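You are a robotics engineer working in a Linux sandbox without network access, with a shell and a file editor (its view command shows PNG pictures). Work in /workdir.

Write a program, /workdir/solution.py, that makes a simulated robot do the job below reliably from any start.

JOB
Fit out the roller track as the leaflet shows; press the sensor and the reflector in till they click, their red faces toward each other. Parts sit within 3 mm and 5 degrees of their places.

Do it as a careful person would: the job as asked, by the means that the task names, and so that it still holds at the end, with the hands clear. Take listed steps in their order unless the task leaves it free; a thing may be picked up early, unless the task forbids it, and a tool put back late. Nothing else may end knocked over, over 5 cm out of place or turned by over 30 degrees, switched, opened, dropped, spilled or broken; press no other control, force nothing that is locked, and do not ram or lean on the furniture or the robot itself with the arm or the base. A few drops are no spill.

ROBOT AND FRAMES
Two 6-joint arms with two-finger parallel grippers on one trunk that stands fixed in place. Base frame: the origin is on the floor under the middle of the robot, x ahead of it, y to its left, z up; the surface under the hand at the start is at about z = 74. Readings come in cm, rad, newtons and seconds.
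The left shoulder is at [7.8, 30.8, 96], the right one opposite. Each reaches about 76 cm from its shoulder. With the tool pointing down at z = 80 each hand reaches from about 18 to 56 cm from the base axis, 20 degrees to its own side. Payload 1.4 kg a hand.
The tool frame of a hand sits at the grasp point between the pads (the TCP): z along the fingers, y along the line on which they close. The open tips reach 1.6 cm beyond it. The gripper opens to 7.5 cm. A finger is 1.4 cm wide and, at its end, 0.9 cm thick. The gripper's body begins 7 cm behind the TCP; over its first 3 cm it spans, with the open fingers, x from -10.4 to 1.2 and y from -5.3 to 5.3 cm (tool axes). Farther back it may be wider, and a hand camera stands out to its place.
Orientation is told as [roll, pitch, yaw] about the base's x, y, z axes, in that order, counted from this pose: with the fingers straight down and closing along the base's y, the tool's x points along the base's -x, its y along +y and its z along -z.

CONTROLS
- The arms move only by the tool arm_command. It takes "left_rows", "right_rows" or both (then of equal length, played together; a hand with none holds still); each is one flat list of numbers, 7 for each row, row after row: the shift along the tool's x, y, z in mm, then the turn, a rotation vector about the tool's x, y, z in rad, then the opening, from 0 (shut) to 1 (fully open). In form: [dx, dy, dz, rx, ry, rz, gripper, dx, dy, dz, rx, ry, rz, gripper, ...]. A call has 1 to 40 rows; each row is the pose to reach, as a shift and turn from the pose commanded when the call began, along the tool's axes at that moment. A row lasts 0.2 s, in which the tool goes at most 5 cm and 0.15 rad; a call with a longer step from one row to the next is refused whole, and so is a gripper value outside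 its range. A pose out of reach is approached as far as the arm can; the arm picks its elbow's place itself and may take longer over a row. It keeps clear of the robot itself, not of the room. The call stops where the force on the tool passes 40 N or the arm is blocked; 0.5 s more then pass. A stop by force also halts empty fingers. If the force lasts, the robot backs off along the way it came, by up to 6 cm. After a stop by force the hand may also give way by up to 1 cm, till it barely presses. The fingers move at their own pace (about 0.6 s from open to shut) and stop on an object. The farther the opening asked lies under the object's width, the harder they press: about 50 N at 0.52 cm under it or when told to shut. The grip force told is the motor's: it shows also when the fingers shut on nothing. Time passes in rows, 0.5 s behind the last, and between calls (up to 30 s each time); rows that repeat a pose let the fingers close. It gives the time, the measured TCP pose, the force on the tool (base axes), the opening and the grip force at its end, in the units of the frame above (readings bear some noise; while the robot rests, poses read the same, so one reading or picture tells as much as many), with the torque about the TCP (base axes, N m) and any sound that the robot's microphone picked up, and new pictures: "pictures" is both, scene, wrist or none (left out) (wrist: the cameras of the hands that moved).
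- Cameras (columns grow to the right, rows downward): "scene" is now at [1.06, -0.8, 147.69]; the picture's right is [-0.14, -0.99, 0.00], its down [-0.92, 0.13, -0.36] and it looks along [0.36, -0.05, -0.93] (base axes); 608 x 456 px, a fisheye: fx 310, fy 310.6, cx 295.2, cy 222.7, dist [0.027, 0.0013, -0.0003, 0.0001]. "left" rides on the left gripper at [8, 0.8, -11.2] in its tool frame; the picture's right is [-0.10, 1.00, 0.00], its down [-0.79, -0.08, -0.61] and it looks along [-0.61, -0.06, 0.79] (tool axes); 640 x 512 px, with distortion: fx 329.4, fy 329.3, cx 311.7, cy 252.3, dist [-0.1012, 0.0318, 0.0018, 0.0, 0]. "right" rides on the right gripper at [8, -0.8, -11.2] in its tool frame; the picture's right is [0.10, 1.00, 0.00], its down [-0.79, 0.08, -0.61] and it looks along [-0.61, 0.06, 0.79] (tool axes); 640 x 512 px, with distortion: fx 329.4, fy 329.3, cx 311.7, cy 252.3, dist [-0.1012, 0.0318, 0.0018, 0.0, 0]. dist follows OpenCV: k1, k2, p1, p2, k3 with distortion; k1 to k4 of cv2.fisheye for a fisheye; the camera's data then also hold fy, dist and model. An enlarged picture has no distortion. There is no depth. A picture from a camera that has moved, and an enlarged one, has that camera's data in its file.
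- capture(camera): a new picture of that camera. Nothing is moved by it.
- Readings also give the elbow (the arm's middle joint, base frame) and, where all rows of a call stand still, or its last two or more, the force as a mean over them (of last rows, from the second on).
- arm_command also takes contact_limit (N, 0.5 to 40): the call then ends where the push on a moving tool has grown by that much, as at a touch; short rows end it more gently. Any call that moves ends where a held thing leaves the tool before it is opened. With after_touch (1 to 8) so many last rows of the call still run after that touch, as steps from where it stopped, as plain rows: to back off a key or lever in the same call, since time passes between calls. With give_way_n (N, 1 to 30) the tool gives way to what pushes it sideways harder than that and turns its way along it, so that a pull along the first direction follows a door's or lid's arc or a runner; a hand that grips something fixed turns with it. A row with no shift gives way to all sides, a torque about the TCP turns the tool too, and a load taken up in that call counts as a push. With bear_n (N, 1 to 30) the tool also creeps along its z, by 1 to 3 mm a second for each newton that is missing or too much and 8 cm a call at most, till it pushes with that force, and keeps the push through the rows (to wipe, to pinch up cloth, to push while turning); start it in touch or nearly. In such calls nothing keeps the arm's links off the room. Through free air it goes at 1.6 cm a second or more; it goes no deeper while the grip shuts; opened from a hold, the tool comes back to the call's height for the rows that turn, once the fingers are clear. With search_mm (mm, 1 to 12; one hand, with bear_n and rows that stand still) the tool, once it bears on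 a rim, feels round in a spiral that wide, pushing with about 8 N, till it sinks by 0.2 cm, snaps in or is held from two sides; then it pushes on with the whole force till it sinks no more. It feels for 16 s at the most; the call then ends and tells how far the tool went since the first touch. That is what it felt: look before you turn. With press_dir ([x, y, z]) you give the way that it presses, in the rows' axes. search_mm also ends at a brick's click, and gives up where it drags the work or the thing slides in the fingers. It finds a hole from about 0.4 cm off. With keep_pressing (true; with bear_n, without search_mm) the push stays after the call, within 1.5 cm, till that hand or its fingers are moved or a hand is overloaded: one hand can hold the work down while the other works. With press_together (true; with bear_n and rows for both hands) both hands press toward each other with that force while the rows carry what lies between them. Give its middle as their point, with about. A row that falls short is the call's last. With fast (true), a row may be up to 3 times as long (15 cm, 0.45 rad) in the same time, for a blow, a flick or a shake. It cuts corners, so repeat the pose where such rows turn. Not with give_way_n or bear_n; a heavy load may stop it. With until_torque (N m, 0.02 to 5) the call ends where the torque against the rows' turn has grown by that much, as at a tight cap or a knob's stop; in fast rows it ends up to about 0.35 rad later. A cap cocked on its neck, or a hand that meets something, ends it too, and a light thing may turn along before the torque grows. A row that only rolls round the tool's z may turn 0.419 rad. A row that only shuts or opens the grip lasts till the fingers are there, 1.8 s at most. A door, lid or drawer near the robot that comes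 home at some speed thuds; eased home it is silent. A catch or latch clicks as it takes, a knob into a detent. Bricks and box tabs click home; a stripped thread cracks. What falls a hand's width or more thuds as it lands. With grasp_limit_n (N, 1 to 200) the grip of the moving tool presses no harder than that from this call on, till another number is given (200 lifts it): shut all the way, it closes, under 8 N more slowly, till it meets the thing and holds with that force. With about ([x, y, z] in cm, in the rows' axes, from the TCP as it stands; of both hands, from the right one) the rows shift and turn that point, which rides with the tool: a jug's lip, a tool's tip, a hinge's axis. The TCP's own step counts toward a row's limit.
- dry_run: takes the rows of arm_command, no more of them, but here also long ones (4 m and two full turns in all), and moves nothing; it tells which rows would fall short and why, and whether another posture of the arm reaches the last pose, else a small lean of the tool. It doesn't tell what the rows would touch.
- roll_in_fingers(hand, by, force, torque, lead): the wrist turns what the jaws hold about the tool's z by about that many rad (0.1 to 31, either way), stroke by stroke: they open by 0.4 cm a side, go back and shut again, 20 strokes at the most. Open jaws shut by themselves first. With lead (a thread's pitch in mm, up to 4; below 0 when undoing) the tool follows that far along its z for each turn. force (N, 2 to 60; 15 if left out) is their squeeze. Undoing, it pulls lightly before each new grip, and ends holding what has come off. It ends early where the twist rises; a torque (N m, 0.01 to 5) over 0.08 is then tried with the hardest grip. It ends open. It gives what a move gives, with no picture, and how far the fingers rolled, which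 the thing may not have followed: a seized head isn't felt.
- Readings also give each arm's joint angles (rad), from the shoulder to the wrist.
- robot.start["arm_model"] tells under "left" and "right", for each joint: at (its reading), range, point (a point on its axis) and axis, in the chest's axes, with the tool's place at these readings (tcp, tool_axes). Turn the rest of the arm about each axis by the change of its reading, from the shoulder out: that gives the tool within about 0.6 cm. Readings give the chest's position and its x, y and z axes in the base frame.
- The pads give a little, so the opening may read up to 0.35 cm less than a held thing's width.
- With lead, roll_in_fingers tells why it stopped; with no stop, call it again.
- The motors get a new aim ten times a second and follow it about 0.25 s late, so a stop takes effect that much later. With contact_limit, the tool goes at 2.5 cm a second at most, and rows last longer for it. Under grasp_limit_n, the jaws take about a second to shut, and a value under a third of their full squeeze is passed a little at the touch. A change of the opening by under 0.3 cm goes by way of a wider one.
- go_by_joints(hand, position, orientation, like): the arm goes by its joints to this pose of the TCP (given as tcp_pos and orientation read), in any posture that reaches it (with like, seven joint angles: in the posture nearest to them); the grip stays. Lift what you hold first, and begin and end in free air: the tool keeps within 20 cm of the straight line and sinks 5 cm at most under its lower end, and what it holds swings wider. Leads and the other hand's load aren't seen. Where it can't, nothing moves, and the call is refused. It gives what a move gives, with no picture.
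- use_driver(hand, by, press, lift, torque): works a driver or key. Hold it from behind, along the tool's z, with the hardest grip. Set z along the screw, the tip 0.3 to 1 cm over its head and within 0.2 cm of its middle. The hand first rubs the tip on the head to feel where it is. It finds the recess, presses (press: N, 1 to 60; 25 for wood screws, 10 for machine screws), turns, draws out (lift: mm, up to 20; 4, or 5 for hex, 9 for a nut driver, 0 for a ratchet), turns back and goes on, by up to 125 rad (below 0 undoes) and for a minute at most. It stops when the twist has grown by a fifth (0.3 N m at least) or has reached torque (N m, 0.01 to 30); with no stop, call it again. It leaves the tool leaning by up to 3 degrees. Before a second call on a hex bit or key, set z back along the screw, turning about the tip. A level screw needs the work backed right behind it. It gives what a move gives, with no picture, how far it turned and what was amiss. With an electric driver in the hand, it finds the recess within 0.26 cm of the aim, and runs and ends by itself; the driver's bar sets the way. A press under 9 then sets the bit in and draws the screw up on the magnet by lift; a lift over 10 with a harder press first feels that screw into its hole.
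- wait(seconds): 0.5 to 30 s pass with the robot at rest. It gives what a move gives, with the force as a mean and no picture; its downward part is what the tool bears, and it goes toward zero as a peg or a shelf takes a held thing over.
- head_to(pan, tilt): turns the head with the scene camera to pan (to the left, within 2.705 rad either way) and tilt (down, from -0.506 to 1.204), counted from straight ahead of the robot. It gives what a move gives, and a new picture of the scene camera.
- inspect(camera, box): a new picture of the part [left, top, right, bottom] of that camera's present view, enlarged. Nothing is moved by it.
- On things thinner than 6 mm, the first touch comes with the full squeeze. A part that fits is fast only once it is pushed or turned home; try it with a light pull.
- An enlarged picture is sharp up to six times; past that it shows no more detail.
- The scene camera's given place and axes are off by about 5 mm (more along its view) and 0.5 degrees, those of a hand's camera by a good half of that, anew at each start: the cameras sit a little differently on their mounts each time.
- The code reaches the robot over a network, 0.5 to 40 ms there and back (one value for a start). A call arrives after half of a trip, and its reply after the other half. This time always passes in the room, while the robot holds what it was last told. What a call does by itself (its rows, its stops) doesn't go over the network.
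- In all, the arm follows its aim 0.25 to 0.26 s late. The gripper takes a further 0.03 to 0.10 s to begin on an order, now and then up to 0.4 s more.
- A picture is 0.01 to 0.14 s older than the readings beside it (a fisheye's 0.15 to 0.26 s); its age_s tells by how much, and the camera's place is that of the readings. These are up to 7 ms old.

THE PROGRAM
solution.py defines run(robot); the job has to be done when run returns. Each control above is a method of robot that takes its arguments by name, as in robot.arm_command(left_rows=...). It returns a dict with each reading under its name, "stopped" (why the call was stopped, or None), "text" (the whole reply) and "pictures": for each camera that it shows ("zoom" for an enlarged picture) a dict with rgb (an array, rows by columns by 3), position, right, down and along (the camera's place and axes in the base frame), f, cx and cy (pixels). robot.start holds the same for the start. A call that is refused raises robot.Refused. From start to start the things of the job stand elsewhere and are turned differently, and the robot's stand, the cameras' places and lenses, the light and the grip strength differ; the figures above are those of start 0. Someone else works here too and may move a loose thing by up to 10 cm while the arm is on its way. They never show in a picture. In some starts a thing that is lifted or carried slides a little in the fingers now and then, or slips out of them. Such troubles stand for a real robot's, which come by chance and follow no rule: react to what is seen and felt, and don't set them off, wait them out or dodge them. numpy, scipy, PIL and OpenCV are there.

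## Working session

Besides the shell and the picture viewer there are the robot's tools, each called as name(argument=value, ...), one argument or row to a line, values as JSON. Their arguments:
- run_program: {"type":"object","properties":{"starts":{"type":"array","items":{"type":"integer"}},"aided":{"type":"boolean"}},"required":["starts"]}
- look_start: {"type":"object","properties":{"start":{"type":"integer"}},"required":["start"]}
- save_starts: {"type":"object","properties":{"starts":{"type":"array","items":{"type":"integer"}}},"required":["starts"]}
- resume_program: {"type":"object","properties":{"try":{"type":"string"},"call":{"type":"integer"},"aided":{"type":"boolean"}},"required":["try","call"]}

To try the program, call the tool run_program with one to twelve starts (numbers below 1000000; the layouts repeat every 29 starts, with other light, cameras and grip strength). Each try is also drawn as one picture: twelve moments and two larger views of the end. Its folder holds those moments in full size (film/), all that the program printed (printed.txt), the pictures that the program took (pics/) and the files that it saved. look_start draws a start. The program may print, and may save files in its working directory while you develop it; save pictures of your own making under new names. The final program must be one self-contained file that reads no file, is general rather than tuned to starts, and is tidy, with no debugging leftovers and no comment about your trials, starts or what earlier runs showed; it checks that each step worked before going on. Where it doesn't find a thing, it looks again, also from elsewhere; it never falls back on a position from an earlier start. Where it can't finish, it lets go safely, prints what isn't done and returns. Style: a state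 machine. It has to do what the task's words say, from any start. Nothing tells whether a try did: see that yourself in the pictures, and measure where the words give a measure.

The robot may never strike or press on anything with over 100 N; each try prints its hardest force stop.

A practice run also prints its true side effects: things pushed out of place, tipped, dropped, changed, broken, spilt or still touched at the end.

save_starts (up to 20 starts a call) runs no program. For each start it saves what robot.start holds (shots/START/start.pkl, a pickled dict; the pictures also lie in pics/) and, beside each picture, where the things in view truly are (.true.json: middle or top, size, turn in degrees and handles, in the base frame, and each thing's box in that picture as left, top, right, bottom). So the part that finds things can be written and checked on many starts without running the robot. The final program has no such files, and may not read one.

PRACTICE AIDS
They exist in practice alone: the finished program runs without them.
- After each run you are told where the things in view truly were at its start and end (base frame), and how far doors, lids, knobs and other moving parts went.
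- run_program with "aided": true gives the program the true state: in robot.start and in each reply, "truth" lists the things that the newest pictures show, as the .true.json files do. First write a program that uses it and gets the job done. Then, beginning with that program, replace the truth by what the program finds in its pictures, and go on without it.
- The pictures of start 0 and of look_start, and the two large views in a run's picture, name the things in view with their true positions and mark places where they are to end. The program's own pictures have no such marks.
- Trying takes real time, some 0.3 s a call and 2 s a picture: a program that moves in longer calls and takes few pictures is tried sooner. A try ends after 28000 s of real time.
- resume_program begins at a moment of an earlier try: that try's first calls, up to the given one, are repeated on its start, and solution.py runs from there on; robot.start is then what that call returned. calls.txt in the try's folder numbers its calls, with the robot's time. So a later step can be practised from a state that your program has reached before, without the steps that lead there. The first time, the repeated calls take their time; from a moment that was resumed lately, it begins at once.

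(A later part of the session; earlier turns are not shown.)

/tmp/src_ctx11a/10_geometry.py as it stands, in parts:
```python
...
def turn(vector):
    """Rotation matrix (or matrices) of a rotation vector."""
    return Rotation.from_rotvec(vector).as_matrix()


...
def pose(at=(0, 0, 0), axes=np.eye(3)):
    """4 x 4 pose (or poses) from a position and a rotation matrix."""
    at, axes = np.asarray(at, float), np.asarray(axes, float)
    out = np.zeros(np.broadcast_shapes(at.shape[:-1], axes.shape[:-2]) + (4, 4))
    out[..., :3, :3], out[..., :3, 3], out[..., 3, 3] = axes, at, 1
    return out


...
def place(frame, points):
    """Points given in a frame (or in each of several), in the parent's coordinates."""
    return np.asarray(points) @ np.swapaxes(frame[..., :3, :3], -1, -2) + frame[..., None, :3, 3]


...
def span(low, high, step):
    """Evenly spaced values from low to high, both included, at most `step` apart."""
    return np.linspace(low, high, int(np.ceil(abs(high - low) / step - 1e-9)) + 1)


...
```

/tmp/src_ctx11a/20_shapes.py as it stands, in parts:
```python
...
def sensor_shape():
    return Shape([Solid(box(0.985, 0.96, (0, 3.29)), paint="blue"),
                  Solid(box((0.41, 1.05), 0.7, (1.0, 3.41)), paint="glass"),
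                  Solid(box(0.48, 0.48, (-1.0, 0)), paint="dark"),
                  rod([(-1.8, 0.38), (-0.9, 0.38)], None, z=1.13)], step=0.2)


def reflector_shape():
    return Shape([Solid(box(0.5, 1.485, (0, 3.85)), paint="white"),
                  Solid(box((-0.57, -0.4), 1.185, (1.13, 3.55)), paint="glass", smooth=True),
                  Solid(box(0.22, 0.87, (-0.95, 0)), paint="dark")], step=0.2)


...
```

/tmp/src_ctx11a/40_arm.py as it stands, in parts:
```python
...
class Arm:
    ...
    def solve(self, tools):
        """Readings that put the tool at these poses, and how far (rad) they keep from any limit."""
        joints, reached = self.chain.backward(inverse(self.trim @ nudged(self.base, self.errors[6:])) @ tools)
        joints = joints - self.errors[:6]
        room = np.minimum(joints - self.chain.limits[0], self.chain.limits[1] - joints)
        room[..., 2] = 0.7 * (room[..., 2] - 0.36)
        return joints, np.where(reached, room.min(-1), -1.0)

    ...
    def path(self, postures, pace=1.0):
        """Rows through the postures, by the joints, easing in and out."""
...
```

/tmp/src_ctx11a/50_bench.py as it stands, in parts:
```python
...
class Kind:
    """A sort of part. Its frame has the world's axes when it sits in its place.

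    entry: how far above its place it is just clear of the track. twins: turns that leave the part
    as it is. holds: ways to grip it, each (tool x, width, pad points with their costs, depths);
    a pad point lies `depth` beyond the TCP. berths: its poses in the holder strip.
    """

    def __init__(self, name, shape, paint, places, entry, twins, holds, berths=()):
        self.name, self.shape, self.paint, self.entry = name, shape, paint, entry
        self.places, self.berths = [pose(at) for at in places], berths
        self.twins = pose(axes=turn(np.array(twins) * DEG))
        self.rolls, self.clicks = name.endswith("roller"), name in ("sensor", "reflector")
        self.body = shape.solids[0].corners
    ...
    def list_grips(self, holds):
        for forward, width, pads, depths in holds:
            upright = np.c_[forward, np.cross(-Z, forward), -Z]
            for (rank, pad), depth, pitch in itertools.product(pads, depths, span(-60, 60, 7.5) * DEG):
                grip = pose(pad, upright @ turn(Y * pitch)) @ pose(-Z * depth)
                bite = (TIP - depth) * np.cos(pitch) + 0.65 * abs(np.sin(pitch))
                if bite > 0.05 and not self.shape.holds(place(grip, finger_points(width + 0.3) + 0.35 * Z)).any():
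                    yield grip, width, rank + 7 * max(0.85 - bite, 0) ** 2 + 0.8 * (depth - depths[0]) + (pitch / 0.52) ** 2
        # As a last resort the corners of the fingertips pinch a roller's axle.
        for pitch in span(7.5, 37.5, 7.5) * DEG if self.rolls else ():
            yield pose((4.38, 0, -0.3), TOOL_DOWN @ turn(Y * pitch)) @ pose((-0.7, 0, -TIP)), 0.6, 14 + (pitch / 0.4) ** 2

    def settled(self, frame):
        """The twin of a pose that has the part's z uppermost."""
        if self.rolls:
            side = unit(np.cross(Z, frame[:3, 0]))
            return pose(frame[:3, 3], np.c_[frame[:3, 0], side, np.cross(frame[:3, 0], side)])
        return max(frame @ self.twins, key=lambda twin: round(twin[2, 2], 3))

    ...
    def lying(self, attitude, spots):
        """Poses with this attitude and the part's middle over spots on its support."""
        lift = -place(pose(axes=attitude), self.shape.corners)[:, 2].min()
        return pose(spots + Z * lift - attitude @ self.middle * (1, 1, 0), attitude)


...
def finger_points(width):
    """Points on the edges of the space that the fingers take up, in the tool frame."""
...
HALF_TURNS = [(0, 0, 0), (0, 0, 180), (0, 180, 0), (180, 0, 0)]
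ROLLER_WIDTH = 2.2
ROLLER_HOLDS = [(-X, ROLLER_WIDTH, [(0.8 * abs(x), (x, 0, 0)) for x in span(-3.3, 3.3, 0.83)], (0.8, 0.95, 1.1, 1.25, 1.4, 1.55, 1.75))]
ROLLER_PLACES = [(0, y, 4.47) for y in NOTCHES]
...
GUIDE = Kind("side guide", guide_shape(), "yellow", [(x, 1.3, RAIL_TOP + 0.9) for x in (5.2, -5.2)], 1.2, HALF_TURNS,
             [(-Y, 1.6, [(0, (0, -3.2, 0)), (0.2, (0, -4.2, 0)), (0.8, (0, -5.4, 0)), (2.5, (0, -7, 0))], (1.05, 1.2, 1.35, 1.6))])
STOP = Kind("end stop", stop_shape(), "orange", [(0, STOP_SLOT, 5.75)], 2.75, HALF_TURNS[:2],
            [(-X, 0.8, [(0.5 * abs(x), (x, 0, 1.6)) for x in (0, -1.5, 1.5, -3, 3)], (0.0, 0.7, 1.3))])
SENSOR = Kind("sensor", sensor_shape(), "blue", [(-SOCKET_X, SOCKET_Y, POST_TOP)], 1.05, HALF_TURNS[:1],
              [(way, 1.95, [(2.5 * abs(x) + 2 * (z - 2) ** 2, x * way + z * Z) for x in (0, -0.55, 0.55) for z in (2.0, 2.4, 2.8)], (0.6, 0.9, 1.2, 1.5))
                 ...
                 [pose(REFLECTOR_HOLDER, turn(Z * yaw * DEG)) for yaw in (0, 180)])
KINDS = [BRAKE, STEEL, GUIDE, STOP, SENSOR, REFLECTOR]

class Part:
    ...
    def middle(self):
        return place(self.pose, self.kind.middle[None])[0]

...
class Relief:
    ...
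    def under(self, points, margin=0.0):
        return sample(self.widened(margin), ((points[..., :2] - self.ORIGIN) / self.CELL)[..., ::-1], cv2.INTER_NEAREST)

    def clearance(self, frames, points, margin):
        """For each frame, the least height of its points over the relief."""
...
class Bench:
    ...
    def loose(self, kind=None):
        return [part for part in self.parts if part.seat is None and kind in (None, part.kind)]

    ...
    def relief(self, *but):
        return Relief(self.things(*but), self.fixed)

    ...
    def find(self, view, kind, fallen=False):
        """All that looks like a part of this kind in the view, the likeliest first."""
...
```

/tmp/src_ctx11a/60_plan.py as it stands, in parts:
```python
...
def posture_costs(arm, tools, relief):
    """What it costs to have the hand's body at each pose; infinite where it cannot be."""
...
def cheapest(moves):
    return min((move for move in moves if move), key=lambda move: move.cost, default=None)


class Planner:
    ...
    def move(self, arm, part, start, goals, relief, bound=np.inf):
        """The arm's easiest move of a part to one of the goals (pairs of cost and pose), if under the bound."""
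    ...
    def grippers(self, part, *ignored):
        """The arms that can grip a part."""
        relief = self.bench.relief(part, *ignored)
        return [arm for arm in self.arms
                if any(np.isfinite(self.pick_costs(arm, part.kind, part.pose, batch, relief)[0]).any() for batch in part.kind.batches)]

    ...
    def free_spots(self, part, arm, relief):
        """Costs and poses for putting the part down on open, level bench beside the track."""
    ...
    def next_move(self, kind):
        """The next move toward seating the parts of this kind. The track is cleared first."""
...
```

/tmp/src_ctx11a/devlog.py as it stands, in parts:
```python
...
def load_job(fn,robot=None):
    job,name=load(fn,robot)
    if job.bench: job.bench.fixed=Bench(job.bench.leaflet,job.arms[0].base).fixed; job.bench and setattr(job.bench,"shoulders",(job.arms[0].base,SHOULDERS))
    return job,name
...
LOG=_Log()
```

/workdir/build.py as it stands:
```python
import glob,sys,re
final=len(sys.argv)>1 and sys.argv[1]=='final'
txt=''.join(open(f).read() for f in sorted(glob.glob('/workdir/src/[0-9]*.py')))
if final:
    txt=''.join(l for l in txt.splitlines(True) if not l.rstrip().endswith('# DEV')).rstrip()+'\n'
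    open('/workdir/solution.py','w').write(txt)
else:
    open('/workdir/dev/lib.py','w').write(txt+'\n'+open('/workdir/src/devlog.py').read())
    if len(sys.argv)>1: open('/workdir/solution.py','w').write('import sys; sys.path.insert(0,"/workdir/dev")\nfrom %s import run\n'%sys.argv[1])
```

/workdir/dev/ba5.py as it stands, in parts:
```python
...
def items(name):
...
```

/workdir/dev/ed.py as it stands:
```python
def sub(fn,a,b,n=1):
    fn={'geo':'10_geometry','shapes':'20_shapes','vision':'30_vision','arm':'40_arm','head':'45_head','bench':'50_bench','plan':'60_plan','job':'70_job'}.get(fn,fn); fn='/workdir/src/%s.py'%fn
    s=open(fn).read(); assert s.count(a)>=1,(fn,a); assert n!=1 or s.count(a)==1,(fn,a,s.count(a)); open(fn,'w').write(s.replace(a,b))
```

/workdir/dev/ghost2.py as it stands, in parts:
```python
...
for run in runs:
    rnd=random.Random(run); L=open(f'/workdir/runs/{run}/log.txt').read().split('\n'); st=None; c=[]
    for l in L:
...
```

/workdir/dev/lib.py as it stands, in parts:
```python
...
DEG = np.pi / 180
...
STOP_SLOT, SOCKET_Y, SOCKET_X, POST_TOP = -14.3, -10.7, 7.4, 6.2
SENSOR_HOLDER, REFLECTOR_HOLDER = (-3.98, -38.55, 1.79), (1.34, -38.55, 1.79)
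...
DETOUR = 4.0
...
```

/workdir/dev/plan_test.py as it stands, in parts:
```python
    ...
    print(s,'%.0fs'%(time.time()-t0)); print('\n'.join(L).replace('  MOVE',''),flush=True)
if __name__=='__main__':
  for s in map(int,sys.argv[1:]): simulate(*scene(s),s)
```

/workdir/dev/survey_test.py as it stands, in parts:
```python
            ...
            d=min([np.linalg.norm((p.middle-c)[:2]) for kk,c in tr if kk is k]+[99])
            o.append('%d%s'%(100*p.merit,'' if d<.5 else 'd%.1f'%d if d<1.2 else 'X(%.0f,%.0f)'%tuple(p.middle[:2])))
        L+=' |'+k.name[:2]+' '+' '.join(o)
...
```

```bash
cd /workdir/dev; python - <<'E'
from ed import sub
sub('bench','''    as it is. holds: ways to grip it, each (tool x, width, pad points with their costs, depths);
''','''    as it is. holds: ways to grip it, each (tool x, tool z, width, pad points with their costs, depths);
''')
sub('bench','''        for forward, width, pads, depths in holds:
            upright = np.c_[forward, np.cross(-Z, forward), -Z]
''','''        for forward, down, width, pads, depths in holds:
            upright = np.c_[forward, np.cross(down, forward), down]
''')
sub('bench','[(-X, ROLLER_WIDTH, [','[(-X, -Z, ROLLER_WIDTH, [')
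sub('bench','[(-Y, 1.6, [','[(-Y, -Z, 1.6, [')
sub('bench','[(-X, 0.8, [','[(-X, -Z, 0.8, [')
s=open('/workdir/src/50_bench.py').read()
a=s.index('SENSOR = Kind('); b=s.index('KINDS = [')
s=s[:a]+'''# The sensor and the reflector are also gripped from their sides, for when they have toppled.
SENSOR_HOLDS = [(way, -Z, 1.95, [(2.5 * abs(x) + 2 * (z - 2) ** 2, x * way + z * Z) for x in (0, -0.55, 0.55) for z in (2.0, 2.4, 2.8)], (0.6, 0.9, 1.2, 1.5))
                for way in (X, -X, Y, -Y)]
SENSOR_HOLDS += [(way, down, 1.95, [(1 + (z - 2) ** 2, z * Z) for z in (2.0, 2.4, 2.8)], (0.9, 1.1, 1.3, 1.5))
                 for way in (Z, -Z) for down in (X, -X, Y, -Y)]
SENSOR = Kind("sensor", sensor_shape(), "blue", [(-SOCKET_X, SOCKET_Y, POST_TOP)], 1.05, HALF_TURNS[:1], SENSOR_HOLDS,
              [pose(SENSOR_HOLDER, turn(Z * yaw * DEG)) for yaw in (0, 90, 180, 270)])
REFLECTOR_HOLDS = [(way, -Z, width, [(2 * abs(x) + 2 * (z - 2.5) ** 2, x * way + z * Z) for x in shifts for z in (2.5, 3.2)], (0.3, 0.7, 1.15, 1.5, 1.8))
                   for way, width, shifts in ((X, 2.96, [0]), (-X, 2.96, [0]), (Y, 1.05, [0, -0.9, 0.9]), (-Y, 1.05, [0, -0.9, 0.9]))]
REFLECTOR_HOLDS += [(way, down, width, [(1 + (z - 2.2) ** 2, z * Z - shift * down) for z in (2.2, 2.9)], (0.9, 1.05, 1.2, 1.35, 1.5, 1.7))
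                    for way in (Z, -Z) for down, width, shift in ((X, 2.96, 0.3), (-X, 2.96, 0.3), (Y, 1.05, 0), (-Y, 1.05, 0))]
REFLECTOR = Kind("reflector", reflector_shape(), "white", [(SOCKET_X, SOCKET_Y, POST_TOP)], 1.0, HALF_TURNS[:1], REFLECTOR_HOLDS,
                 [pose(REFLECTOR_HOLDER, turn(Z * yaw * DEG)) for yaw in (0, 180)])
'''+s[b:]
open('/workdir/src/50_bench.py','w').write(s)
E
cd ..; python build.py go; cat > dev/ly1.py <<'E'
from tk import *
for k in (SENSOR,REFLECTOR): print(k.name,len(k.grips),[len(b) for b in k.batches])
job,_=load_job('/workdir/runs/038_start27/dbg/s0484_choose.pkl'); B=job.bench; P=job.planner; LOG.echo=1
print([(p.kind.name,p.middle,p.pose[2,:3]) for p in B.loose()])
part=B.loose(SENSOR)[0]; relief=B.relief(part)
for kind,rest in ((SENSOR,3),(SENSOR,1),(REFLECTOR,1),(REFLECTOR,3)):
  part.kind=kind
  for spot in ((-8,-25,0),(5,-27,0)):
    print(kind.name,kind.rests[rest][2],spot)
    for yaw in range(0,360,30):
        fr=kind.lying(turn(Z*yaw*DEG)@kind.rests[rest],np.array(spot,float)); t=time.time(); out=[]
        for goals in ([(0,kind.places[0])],[(0,b) for b in kind.berths]):
            for arm in P.arms:
                m=P.move(arm,part,fr,goals,relief,40)
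                out.append('%5.1f %2d/%2d'%(m.cost,np.degrees(np.arccos(-(m.source@m.grip)[2,2])),np.degrees(np.arccos(-(m.target@m.grip)[2,2]))) if m else '     -     ')
        print('  top toward',fr[:2,2],' | '.join(out),'%.1fs'%(time.time()-t))
E
cd dev; python ly1.py
```

```text
sensor 3060 [200, 400, 1000, 1460]
reflector 2864 [200, 400, 1000, 1264]
[('reflector', array([ -3.29, -21.87,   2.87]), array([0.01, 0.  , 1.  ])), ('sensor', array([ -5.16, -33.3 ,   1.06]), array([-1.,  0.,  0.]))]
sensor [-1.  0.  0.] (-8, -25, 0)
  top toward [1. 0.]      -      |      -      |      -      |      -      0.1s
  top toward [0.87 0.5 ]      -      |      -      |      -      |      -      0.1s
  top toward [0.5  0.87]      -      |      -      |      -      |      -      0.1s
  top toward [0. 1.]      -      |      -      |      -      |      -      0.1s
  top toward [-0.5   0.87]      -      |      -      |      -      |      -      0.1s
  top toward [-0.87  0.5 ]      -      |      -      |      -      |      -      0.1s
  top toward [-1.  0.]      -      |      -      |      -      |      -      0.1s
  top toward [-0.87 -0.5 ]      -      |      -      |      -      |      -      0.1s
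  top toward [-0.5  -0.87]      -      |      -      |      -      |      -      0.1s
  top toward [-0. -1.]      -      |      -      |      -      |      -      0.1s
  top toward [ 0.5  -0.87]      -      |      -      |      -      |  26.9 44/45 0.1s
  top toward [ 0.87 -0.5 ]      -      |      -      |      -      |      -      0.1s
sensor [-1.  0.  0.] (5, -27, 0)
  top toward [1. 0.]      -      |      -      |      -      |      -      0.1s
  top toward [0.87 0.5 ]      -      |      -      |      -      |      -      0.1s
  top toward [0.5  0.87]      -      |      -      |      -      |      -      0.1s
  top toward [0. 1.]      -      |      -      |      -      |      -      0.1s
  top toward [-0.5   0.87]      -      |      -      |      -      |      -      0.1s
  top toward [-0.87  0.5 ]      -      |      -      |      -      |  10.8 45/45 0.1s
  top toward [-1.  0.]      -      |      -      |      -      |  15.1 44/45 0.1s
  top toward [-0.87 -0.5 ]      -      |      -      |      -      |  36.7 44/45 0.1s
  top toward [-0.5  -0.87]      -      |      -      |      -      |  12.5 45/45 0.1s
  top toward [-0. -1.]      -      |      -      |      -      |   6.5 52/37 0.1s
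  top toward [ 0.5  -0.87]      -      |      -      |      -      |      -      0.1s
  top toward [ 0.87 -0.5 ]      -      |      -      |      -      |      -      0.1s
sensor [-0. -1.  0.] (-8, -25, 0)
  top toward [0. 1.]      -      |      -      |      -      |      -      0.1s
  top toward [-0.5   0.87]      -      |      -      |      -      |      -      0.1s
  top toward [-0.87  0.5 ]      -      |      -      |      -      |      -      0.1s
  top toward [-1.  0.]      -      |      -      |      -      |      -      0.1s
  top toward [-0.87 -0.5 ]      -      |      -      |      -      |      -      0.0s
  top toward [-0.5  -0.87]      -      |      -      |      -      |      -      0.1s
  top toward [-0. -1.]      -      |      -      |      -      |      -      0.1s
  top toward [ 0.5  -0.87]      -      |      -      |      -      |  27.1 44/45 0.1s
  top toward [ 0.87 -0.5 ]      -      |  14.9 29/60 |      -      |      -      0.1s
  top toward [ 1. -0.]      -      |      -      |      -      |      -      0.1s
  top toward [0.87 0.5 ]      -      |      -      |      -      |      -      0.0s
  top toward [0.5  0.87]      -      |      -      |      -      |      -      0.0s
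sensor [-0. -1.  0.] (5, -27, 0)
  top toward [0. 1.]      -      |      -      |      -      |      -      0.1s
  top toward [-0.5   0.87]      -      |      -      |      -      |      -      0.1s
  top toward [-0.87  0.5 ]      -      |      -      |      -      |  11.3 44/45 0.1s
  top toward [-1.  0.]      -      |      -      |      -      |  15.5 44/45 0.1s
  top toward [-0.87 -0.5 ]      -      |      -      |      -      |      -      0.1s
  top toward [-0.5  -0.87]      -      |      -      |      -      |  12.8 44/45 0.1s
  top toward [-0. -1.]      -      |  35.9 29/59 |      -      |   7.3 52/37 0.1s
  top toward [ 0.5  -0.87]      -      |  32.0 29/60 |      -      |      -      0.1s
  top toward [ 0.87 -0.5 ]      -      |  11.6 29/60 |      -      |      -      0.1s
  top toward [ 1. -0.]      -      |      -      |      -      |      -      0.1s
  top toward [0.87 0.5 ]      -      |      -      |      -      |      -      0.1s
  top toward [0.5  0.87]      -      |      -      |      -      |      -      0.1s
reflector [-1.  0.  0.] (-8, -25, 0)
  top toward [1. 0.]      -      |      -      |      -      |      -      0.1s
  top toward [0.87 0.5 ]      -      |      -      |      -      |      -      0.1s
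  top toward [0.5  0.87]      -      |      -      |      -      |      -      0.1s
  top toward [0. 1.]      -      |      -      |      -      |      -      0.1s
  top toward [-0.5   0.87]      -      |      -      |      -      |      -      0.1s
  top toward [-0.87  0.5 ]      -      |      -      |      -      |      -      0.1s
  top toward [-1.  0.]      -      |      -      |      -      |      -      0.1s
  top toward [-0.87 -0.5 ]      -      |      -      |      -      |      -      0.1s
  top toward [-0.5  -0.87]      -      |      -      |      -      |      -      0.1s
  top toward [-0. -1.]      -      |      -      |      -      |      -      0.1s
  top toward [ 0.5  -0.87]      -      |      -      |      -      |      -      0.1s
  top toward [ 0.87 -0.5 ]      -      |  23.0 29/59 |      -      |      -      0.1s
reflector [-1.  0.  0.] (5, -27, 0)
  top toward [1. 0.]      -      |      -      |      -      |      -      0.1s
  top toward [0.87 0.5 ]      -      |      -      |      -      |      -      0.1s
  top toward [0.5  0.87]      -      |      -      |      -      |      -      0.1s
  top toward [0. 1.]      -      |      -      |      -      |      -      0.1s
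  top toward [-0.5   0.87]      -      |      -      |      -      |      -      0.1s
  top toward [-0.87  0.5 ]      -      |      -      |      -      |      -      0.1s
  top toward [-1.  0.]      -      |      -      |      -      |      -      0.1s
  top toward [-0.87 -0.5 ]      -      |      -      |      -      |      -      0.1s
  top toward [-0.5  -0.87]      -      |      -      |      -      |      -      0.1s
  top toward [-0. -1.]      -      |  32.0 29/60 |      -      |      -      0.1s
  top toward [ 0.5  -0.87]      -      |      -      |      -      |      -      0.1s
  top toward [ 0.87 -0.5 ]      -      |  14.2 29/60 |      -      |      -      0.1s
reflector [0. 1. 0.] (-8, -25, 0)
  top toward [ 0. -1.]      -      |      -      |      -      |      -      0.1s
  top toward [ 0.5  -0.87]      -      |      -      |      -      |  14.9 37/52 0.1s
  top toward [ 0.87 -0.5 ]      -      |      -      |      -      |      -      0.1s
  top toward [ 1. -0.]      -      |      -      |      -      |      -      0.1s
  top toward [0.87 0.5 ]      -      |      -      |      -      |      -      0.1s
  top toward [0.5  0.87]      -      |      -      |      -      |      -      0.1s
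  top toward [0. 1.]      -      |      -      |      -      |      -      0.1s
  top toward [-0.5   0.87]      -      |      -      |      -      |      -      0.1s
  top toward [-0.87  0.5 ]      -      |      -      |      -      |      -      0.1s
  top toward [-1.  0.]      -      |      -      |      -      |      -      0.1s
  top toward [-0.87 -0.5 ]      -      |      -      |      -      |      -      0.1s
  top toward [-0.5  -0.87]      -      |      -      |      -      |      -      0.1s
reflector [0. 1. 0.] (5, -27, 0)
  top toward [ 0. -1.]      -      |      -      |      -      |   6.0 52/37 0.1s
  top toward [ 0.5  -0.87]      -      |      -      |      -      |      -      0.1s
  top toward [ 0.87 -0.5 ]      -      |      -      |      -      |      -      0.1s
  top toward [ 1. -0.]      -      |      -      |      -      |      -      0.1s
  top toward [0.87 0.5 ]      -      |      -      |      -      |      -      0.1s
  top toward [0.5  0.87]      -      |      -      |      -      |      -      0.1s
  top toward [0. 1.]      -      |      -      |      -      |      -      0.1s
  top toward [-0.5   0.87]      -      |      -      |      -      |      -      0.1s
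  top toward [-0.87  0.5 ]      -      |      -      |      -      |   9.2 45/45 0.1s
  top toward [-1.  0.]  16.3 37/52 |      -      |  14.0 29/60 |  12.1 45/45 0.1s
  top toward [-0.87 -0.5 ]      -      |      -      |      -      |  16.4 37/52 0.1s
  top toward [-0.5  -0.87]      -      |      -      |      -      |  10.7 44/45 0.1s
```

```bash
cd /workdir/dev; python - <<'E'
from ed import sub
sub('plan','''        lying = max(kind.rests, key=lambda rest: rest[2] @ part.pose[2, :3])
        for rest, yaw in itertools.product([lying] + [kind.rests[0]] * (lying is not kind.rests[0]), span(0, 330, 30) * DEG):
''','''        lying = max(kind.rests, key=lambda rest: rest[2] @ part.pose[2, :3])
        rests = [lying] + [kind.rests[0]] * (lying is not kind.rests[0] and not kind.clicks)
        for rest, yaw in itertools.product(rests, span(0, 330, 30) * DEG):
''')
sub('plan','''sorted(ranked, key=lambda entry: entry[0])[:24]]''','''sorted(ranked, key=lambda entry: entry[0])[:48 if part.toppled else 24]]''')
sub('plan','''        """A move to a berth or a spot on the bench from which the part can be taken on to its place."""''',
'''        """A move to a berth or a spot on the bench from which the part can be taken on to its place.

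        A toppled part is laid so that a leaning hand can stand it up, in its place or in a berth.
        """''')
sub('plan','''        for arm in self.grippers(part):
            goals = []
            for cost, frame in berths + self.free_spots(part, arm, relief):
                onward = cheapest(self.move(other, part, frame, places, later, 9.0) for other in self.arms)
                goals.append((cost + DETOUR + (onward.cost if onward else 15), frame))
''','''        bound = 24.0 if part.toppled else 9.0
        for arm in self.grippers(part):
            goals = []
            for cost, frame in berths + self.free_spots(part, arm, relief):
                ends = [places] + [[(DETOUR, berth) for _, berth in berths]] * (part.toppled and len(berths) > 0)
                onward = cheapest(self.move(other, part, frame, end, later, bound) for other in self.arms for end in ends)
                goals.append((cost + DETOUR + (onward.cost if onward else bound + 6), frame))
''')
sub('bench','''    @property
    def in_track(self):''','''    @property
    def toppled(self):
        return self.kind.clicks and self.pose[2, 2] < 0.8

    @property
    def in_track(self):''')
E
cd ..; python build.py go; cat > dev/ly2.py <<'E'
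# random toppled parts in the end-of-job scenes of all layouts
from tk import *
import re
def scenes():
    out={}
    for d in sorted(glob.glob('/workdir/runs/03*_start*')):
        s=int(d.split('start')[1])%29
        if not os.path.exists(d+'/log.txt'): continue
        L=open(d+'/log.txt').read(); i=L.find('MOVE sensor')
        if i<0: continue
        c=re.findall(r'== choose call (\d+)',L[:i])
        if c and os.path.exists(d+'/dbg/s%04d_choose.pkl'%int(c[-1])): out[s]=d+'/dbg/s%04d_choose.pkl'%int(c[-1])
    return out
def topple(B,part,rng,near=True):
    kind=part.kind; relief=B.relief(part)
    rests=[r for r in kind.rests if abs(r[2,2])<.7]
    while True:
        spot=np.r_[part.middle[:2]+rng.uniform(-4,4,2) if near else rng.uniform((-12,-46),(20,-20)),0]; spot[2]=relief.under(spot[None])[0]
        fr=kind.lying(turn(Z*rng.uniform(0,6.28))@rests[rng.integers(len(rests))],spot)
        pts=place(fr,kind.cloud)
        if spot[2]<.9 and np.abs(relief.under(pts,.1)-spot[2]).max()<.05 and pts[:,0].min()>-15.5 and pts[:,1].min()>-49: part.pose=fr; return
if __name__=='__main__':
  S=scenes(); half=int(sys.argv[1]); seed=int(sys.argv[2]) if len(sys.argv)>2 else 0
  for n,(s,fn) in enumerate(sorted(S.items())):
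    if n%2!=half: continue
    for kind in (SENSOR,REFLECTOR):
        job,_=load_job(fn); B=job.bench; P=job.planner; P.failed=[]; rng=np.random.default_rng(s+100*seed)
        if not B.loose(kind): continue
        if kind is REFLECTOR:
            for p in B.loose(SENSOR): p.seat=p.pose=SENSOR.places[0]
        part=B.loose(kind)[0]; topple(B,part,rng,seed%2==0); t=time.time(); out=[]; first='%s up%s top%s'%(part.middle,part.pose[2,:3],part.pose[:2,2])
        for k in range(6):
            m=P.next_move(kind)
            if m is None: out.append('FAIL'); break
            out.append('%s %.0f %d/%d%s'%(m.arm.side[0],m.cost,np.degrees(np.arccos(-(m.source@m.grip)[2,2])),np.degrees(np.arccos(-(m.target@m.grip)[2,2])),' SEAT' if m.seat is not None else ' berth' if m.entry else ' (%.0f,%.0f)'%tuple(m.target[:2,3])))
            m.part.pose=m.part.kind.settled(m.target); m.part.seat=m.seat
            if m.seat is not None: break
        else: out.append('LOOP')
        print(s,(-job.arms[0].base[:2,3]).round(),kind.name[:3],first,'|',' > '.join(out),'%.0fs'%(time.time()-t),flush=True)
E
cd dev; (python ly2.py 0 > /tmp/a0.txt 2>&1 &  python ly2.py 1 > /tmp/a1.txt 2>&1; wait); cat /tmp/a0.txt /tmp/a1.txt | tr -s ' '
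```

```text
0 [ 40. -12.] sen [ -0.38 -25.08 0.96] up[ 0. -1. 0.] top[-0.25 0.97] | r 16 7/7 (9,-29) > r 5 44/45 berth > r 1 15/15 SEAT 7s
0 [ 40. -12.] ref [ 10.42 -23.5 0.5 ] up[-1. 0. 0.] top[0.97 0.25] | r 25 22/22 (-4,-23) > r 9 29/60 berth > r 0 0/0 SEAT 6s
2 [49. -6.] sen [ -5.05 -44.86 0.96] up[ 0. -1. 0.] top[-0.92 0.38] | r 12 44/45 SEAT 3s
2 [49. -6.] ref [ 0.63 -32.54 0.5 ] up[-1. 0. 0.] top[0.38 0.92] | r 20 7/7 (-7,-23) > r 19 15/15 (-6,-23) > r 19 15/15 (-5,-23) > r 19 15/15 (-5,-23) > r 19 15/15 (-5,-23) > r 19 15/15 (-5,-23) > LOOP 26s
4 [39. -1.] sen [ 24.53 -41.57 1.98] up[0.8 0. 0.6] top[-0.79 0.12] | r 0 45/7 SEAT 0s
4 [39. -1.] ref [ 12.2 -13.76 0.5 ] up[-1. 0. 0.] top[ 0.32 -0.95] | r 54 22/22 (7,-24) > r 38 15/15 (7,-24) > r 38 15/15 (7,-24) > r 38 15/15 (7,-24) > r 38 15/15 (7,-24) > r 38 15/15 (7,-24) > LOOP 35s
6 [40. -2.] sen [-11.02 -42.21 1.58] up[ 0.91 0. -0.42] top[ 0.62 -0.67] | r 36 2/2 (1,-32) > r 35 9/9 (4,-29) > r 35 17/17 (5,-29) > r 35 17/17 (5,-29) > r 35 17/17 (5,-29) > r 35 17/17 (5,-29) > LOOP 33s
6 [40. -2.] ref [ -8.25 -28.54 1.49] up[0. 1. 0.] top[0.73 0.68] | r 14 0/0 (-9,-33) > r 2 29/60 berth > r 0 7/7 SEAT 11s
8 [45. -7.] sen [ -7.49 -26.56 1.58] up[ 0.91 0. -0.42] top[ 0.38 -0.83] | r 35 17/17 (-3,-25) > r 35 17/17 (-2,-25) > r 35 17/17 (-1,-25) > r 35 17/17 (-0,-25) > r 35 17/17 (-0,-25) > r 35 17/17 (-0,-25) > LOOP 26s
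8 [45. -7.] ref [ 9.97 -12.97 1.49] up[ 0. -1. 0.] top[-0.13 -0.99] | r 8 37/52 SEAT 0s
10 [45. -1.] sen [-12.15 -35.8 0.96] up[ 0. -1. 0.] top[ 0.93 -0.38] | r 14 0/0 (-9,-23) > r 7 29/60 SEAT 7s
10 [45. -1.] ref [ 6.46 -23. 1.49] up[0. 1. 0.] top[-0.88 -0.47] | r 1 44/45 berth > r 0 15/15 SEAT 6s
12 [ 40. -11.] sen [ 19.25 -35.01 0.96] up[ 0. -1. 0.] top[-0.93 0.37] | r 12 44/45 SEAT 3s
12 [ 40. -11.] ref [ -9.56 -27.61 0.5 ] up[-1. 0. 0.] top[0.37 0.93] | r 23 0/0 (-7,-26) > r 22 0/0 (-7,-26) > r 22 0/0 (-7,-26) > r 22 0/0 (-7,-26) > r 22 0/0 (-7,-26) > r 22 0/0 (-7,-26) > LOOP 25s
14 [36. 5.] sen [ -8.13 -23.8 0.96] up[0. 1. 0.] top[-0.96 0.29] | r 20 7/7 (10,-29) > r 15 14/14 (11,-29) > r 3 44/45 berth > r 0 7/7 SEAT 16s
14 [36. 5.] ref [ 24.8 -43.05 0.57] up[1. 0. 0.] top[0.29 0.96] | r 47 30/30 (12,-30) > r 36 0/0 (12,-29) > r 36 0/0 (12,-29) > r 36 0/0 (12,-29) > r 36 0/0 (12,-29) > r 36 0/0 (12,-29) > LOOP 34s
27 [35. 9.] sen [ -1.71 -30.98 0.96] up[0. 1. 0.] top[ 0.06 -1. ] | r 19 0/0 (6,-27) > r 10 45/45 berth > r 2 7/7 SEAT 12s
27 [35. 9.] ref [ -1.7 -23.36 1.49] up[0. 1. 0.] top[ 0.69 -0.72] | r 12 7/7 (9,-29) > r 2 45/45 berth > r 0 7/7 SEAT 23s
1 [45. 9.] sen [ 4.74 -21.45 1.98] up[0.8 0. 0.6] top[-0.37 0.71] | r 0 15/37 berth > r 0 0/0 SEAT 13s
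1 [45. 9.] ref [ -0.69 -34.9 1.49] up[ 0. -1. 0.] top[1. 0.05] | r 13 7/7 (-7,-33) > r 3 29/60 SEAT 5s
3 [34. -0.] sen [ 14.78 -46.23 1.98] up[0.8 0. 0.6] top[-0.25 0.76] | r 0 45/7 SEAT 0s
3 [34. -0.] ref [ -9.66 -46.05 1.49] up[ 0. -1. 0.] top[0.95 0.31] | r 7 29/59 SEAT 0s
5 [35. -2.] sen [ -1.51 -10.26 1.77] up[0. 1. 0.] top[0.54 0.84] | r 29 0/0 (-0,-29) > r 11 45/45 berth > r 0 0/0 SEAT 10s
5 [35. -2.] ref [ -3.93 -46.42 0.57] up[1. 0. 0.] top[ 0.84 -0.54] | r 41 15/15 (21,-40) > r 39 22/22 (21,-39) > r 39 22/22 (21,-39) > r 39 22/22 (21,-39) > r 39 22/22 (21,-39) > r 39 22/22 (21,-39) > LOOP 20s
7 [45. -1.] sen [-11.83 -9.03 0.96] up[0. 1. 0.] top[ 0.03 -1. ] | r 13 52/37 berth > r 0 0/0 SEAT 10s
7 [45. -1.] ref [-10.74 -37.01 1.49] up[ 0. -1. 0.] top[0.99 0.16] | r 10 29/59 SEAT 7s
9 [40. 9.] sen [ 1.08 -13.16 2.39] up[ 0.91 0. -0.42] top[ 0.17 -0.89] | r 44 9/9 (3,-21) > r 37 17/17 (3,-21) > r 37 17/17 (3,-21) > r 37 17/17 (3,-21) > r 37 17/17 (3,-21) > r 37 17/17 (3,-21) > LOOP 28s
9 [40. 9.] ref [ 10.28 -28.32 1.49] up[ 0. -1. 0.] top[-0.9 -0.44] | r 11 44/45 berth > r 1 22/22 SEAT 4s
11 [44. -2.] sen [ 7.34 -20.57 1.58] up[ 0.91 0. -0.42] top[0.73 0.54] | r 39 12/12 (3,-23) > r 36 2/2 (2,-23) > r 36 2/2 (1,-23) > r 36 2/2 (1,-23) > r 36 2/2 (1,-23) > r 36 2/2 (1,-23) > LOOP 30s
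11 [44. -2.] ref [ 7.49 -44.84 1.49] up[0. 1. 0.] top[-0.59 0.8 ] | r 1 45/45 berth > r 0 15/15 SEAT 5s
13 [45. -1.] sen [ -8.21 -45.24 1.98] up[0.8 0. 0.6] top[0.79 0.09] | r 1 7/45 berth > r 0 0/0 SEAT 9s
13 [45. -1.] ref [ 4.63 -45.73 1.49] up[ 0. -1. 0.] top[ 0.11 -0.99] | r 12 7/7 (-6,-33) > r 5 29/60 SEAT 5s
18 [40. 4.] sen [ -1.36 -44.28 0.96] up[0. 1. 0.] top[0.98 0.19] | r 15 0/0 (12,-27) > r 2 44/45 berth > r 0 0/0 SEAT 10s
18 [40. 4.] ref [ -4.75 -21.48 0.5 ] up[-1. 0. 0.] top[-0.08 -1. ] | r 38 22/22 (1,-23) > r 37 7/7 (1,-23) > r 37 7/7 (2,-23) > r 37 7/7 (2,-23) > r 37 7/7 (2,-23) > r 37 7/7 (2,-23) > LOOP 30s
28 [44. 4.] sen [ -5.83 -23.7 0.96] up[ 0. -1. 0.] top[0.7 0.71] | r 13 15/15 (-6,-23) > r 6 29/60 SEAT 6s
28 [44. 4.] ref [-10.57 -45.95 0.5 ] up[-1. 0. 0.] top[ 0.71 -0.7 ] | r 39 15/15 (-3,-31) > r 37 7/7 (-3,-31) > r 37 7/7 (-3,-31) > r 37 7/7 (-3,-31) > r 37 7/7 (-3,-31) > r 37 7/7 (-3,-31) > LOOP 36s
```

```bash
cd /workdir; cd dev; python - <<'E'
from tk import *
job,_=load_job('/workdir/runs/038_start27/dbg/s0484_choose.pkl'); a=job.arms[1]
print(a.chain.limits, a.chain.points, a.chain.axes, a.chain.tool, a.chain.zero)
E
```

```text
[[-2.58 -1.54  0.03 -1.54  0.03 -2.06]
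 [ 3.02  2.06  3.05  1.54  3.11  2.06]] [[  6.   -30.01  91.92]
 [  7.38 -28.56  96.01]
 [ 14.13 -21.45 120.52]
 [ 31.46  -3.22 122.39]
 [ 34.2   -0.34 115.01]
 [ 31.48  -3.18 111.46]] [[ 0.    0.    1.  ]
 [-0.72  0.69  0.  ]
 [-0.72  0.69  0.  ]
 [-0.72  0.69  0.  ]
 [-0.69 -0.72 -0.  ]
 [-0.    0.01 -1.  ]] [[-1.   -0.   -0.   27.05]
 [-0.    1.    0.01 -3.11]
 [ 0.    0.01 -1.   98.37]
 [ 0.    0.    0.    1.  ]] [0.81 0.38 1.36 1.4  1.56 0.81]
```

```bash
cd /workdir/dev; cat > ly3.py <<'E'
from ly2 import *
S=scenes()
for s in (4,14,5,18,28,0,2):
    job,_=load_job(S[s]); B=job.bench; arm=job.arms[1]
    for p in B.loose(SENSOR): p.seat=p.pose=SENSOR.places[0]
    relief=B.relief(*B.loose()); print(s,-arm.base[:2,3])
    for tilt in (-30,-22,45,52,60,67):
        tool=pose(np.add(REFLECTOR_HOLDER,2.2*Z),turn(-Y*tilt*DEG)@TOOL_DOWN)@pose(-1.7*Z)
        j,room=arm.solve(tool); t=tool[None]
        print('  ',tilt,j,'room %.2f'%room,'body',relief.clearance(t,BODY_POINTS,.5),'fing',relief.clearance(t,finger_points(3.5),.2),posture_costs(arm,t,relief))
E
python ly3.py
```

```text
4 [38.9  -0.61]
   -30 [-0.22  1.39  0.53  1.76  1.61 -0.23] room -0.22 body [5.32] fing [2.8] [inf]
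   -22 [-0.23  1.14  0.96  1.44  1.59 -0.25] room 0.09 body [6.43] fing [3.18] [inf]
   45 [-0.39  0.3   2.55 -0.44  1.25 -0.32] room 0.10 body [5.55] fing [2.92] [3.33]
   52 [-0.42  0.34  2.66 -0.71  1.2  -0.31] room 0.02 body [3.66] fing [2.86] [5.]
   60 [-0.45  0.46  2.76 -1.06  1.14 -0.28] room -0.05 body [1.5] fing [2.8] [inf]
   67 [-0.48  0.63  2.81 -1.4   1.09 -0.24] room -0.08 body [-0.34] fing [2.76] [inf]
14 [35.62  4.59]
   -30 [-0.12  1.    1.32  1.32  1.63 -0.08] room 0.22 body [5.32] fing [2.8] [2.4]
   -22 [-0.12  0.85  1.51  1.13  1.62 -0.09] room 0.40 body [6.43] fing [3.18] [0.24]
   45 [-0.25  0.09  2.86 -0.61  1.4  -0.15] room -0.11 body [5.55] fing [2.92] [inf]
   52 [-0.28  0.19  2.97 -0.93  1.36 -0.15] room -0.19 body [3.66] fing [2.86] [inf]
   60 [-0.31  0.46  3.06 -1.44  1.31 -0.13] room -0.26 body [1.5] fing [2.8] [inf]
   67 [-0.34  0.87  3.1  -2.    1.26 -0.11] room -0.46 body [-0.34] fing [2.76] [inf]
5 [34.95 -2.18]
   -30 [-0.21  1.1   1.13  1.46  1.7  -0.17] room 0.08 body [5.32] fing [2.8] [inf]
   -22 [-0.22  0.94  1.35  1.26  1.68 -0.19] room 0.28 body [6.43] fing [3.18] [1.51]
   45 [-0.43  0.19  2.72 -0.48  1.28 -0.3 ] room -0.02 body [5.55] fing [2.92] [inf]
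   52 [-0.47  0.26  2.82 -0.76  1.22 -0.28] room -0.09 body [3.66] fing [2.86] [inf]
   60 [-0.52  0.43  2.92 -1.16  1.14 -0.26] room -0.16 body [1.5] fing [2.8] [inf]
   67 [-0.56  0.67  2.96 -1.57  1.08 -0.22] room -0.19 body [-0.34] fing [2.76] [inf]
18 [39.72  3.94]
   -30 [-0.1   1.22  0.89  1.53  1.64 -0.05] room 0.01 body [5.32] fing [2.8] [inf]
   -22 [-0.1   1.03  1.17  1.29  1.63 -0.06] room 0.24 body [6.43] fing [3.18] [2.05]
   45 [-0.19  0.23  2.67 -0.57  1.45 -0.1 ] room 0.02 body [5.55] fing [2.92] [inf]
   52 [-0.21  0.29  2.78 -0.86  1.43 -0.09] room -0.06 body [3.66] fing [2.86] [inf]
   60 [-0.23  0.45  2.88 -1.26  1.39 -0.08] room -0.13 body [1.5] fing [2.8] [inf]
   67 [-0.25  0.69  2.93 -1.67  1.36 -0.06] room -0.16 body [-0.34] fing [2.76] [inf]
28 [44.45  3.67]
   -30 [-0.1   1.52  0.25  1.8   1.6  -0.05] room -1.00 body [5.32] fing [2.8] [inf]
   -22 [-0.11  1.23  0.74  1.45  1.59 -0.06] room 0.08 body [6.43] fing [3.18] [inf]
   45 [-0.18  0.3   2.53 -0.56  1.43 -0.08] room 0.12 body [5.55] fing [2.92] [2.92]
   52 [-0.19  0.33  2.64 -0.82  1.41 -0.07] room 0.04 body [3.66] fing [2.86] [4.81]
   60 [-0.21  0.43  2.75 -1.17  1.38 -0.06] room -0.04 body [1.5] fing [2.8] [inf]
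   67 [-0.22  0.59  2.81 -1.51  1.36 -0.04] room -0.08 body [-0.34] fing [2.76] [inf]
0 [ 40.25 -11.91]
   -30 [-0.43  1.54  0.23  1.83  1.71 -0.31] room -1.00 body [5.32] fing [2.8] [inf]
   -22 [-0.45  1.26  0.71  1.5   1.66 -0.35] room 0.04 body [6.43] fing [3.18] [inf]
   45 [-0.72  0.4   2.34 -0.29  1.04 -0.5 ] room 0.25 body [5.55] fing [2.92] [0.85]
   52 [-0.76  0.42  2.44 -0.51  0.95 -0.47] room 0.18 body [3.66] fing [2.86] [1.78]
   60 [-0.81  0.49  2.53 -0.79  0.85 -0.43] room 0.12 body [1.5] fing [2.8] [3.56]
   67 [-0.85  0.59  2.59 -1.08  0.77 -0.37] room 0.07 body [-0.34] fing [2.76] [inf]
2 [49.29 -6.3 ]
   -30 [-0.26  1.54  0.23  1.86  1.68 -0.18] room -1.00 body [5.32] fing [2.8] [inf]
   -22 [-0.27  1.5   0.23  1.76  1.66 -0.21] room -1.00 body [6.43] fing [3.18] [inf]
   45 [-0.42  0.56  2.09 -0.28  1.27 -0.26] room 0.42 body [5.55] fing [2.92] [0.]
   52 [-0.44  0.57  2.21 -0.52  1.22 -0.24] room 0.34 body [3.66] fing [2.86] [0.13]
   60 [-0.46  0.61  2.32 -0.81  1.17 -0.21] room 0.26 body [1.5] fing [2.8] [1.26]
   67 [-0.48  0.69  2.38 -1.08  1.12 -0.17] room 0.22 body [-0.34] fing [2.76] [inf]
```

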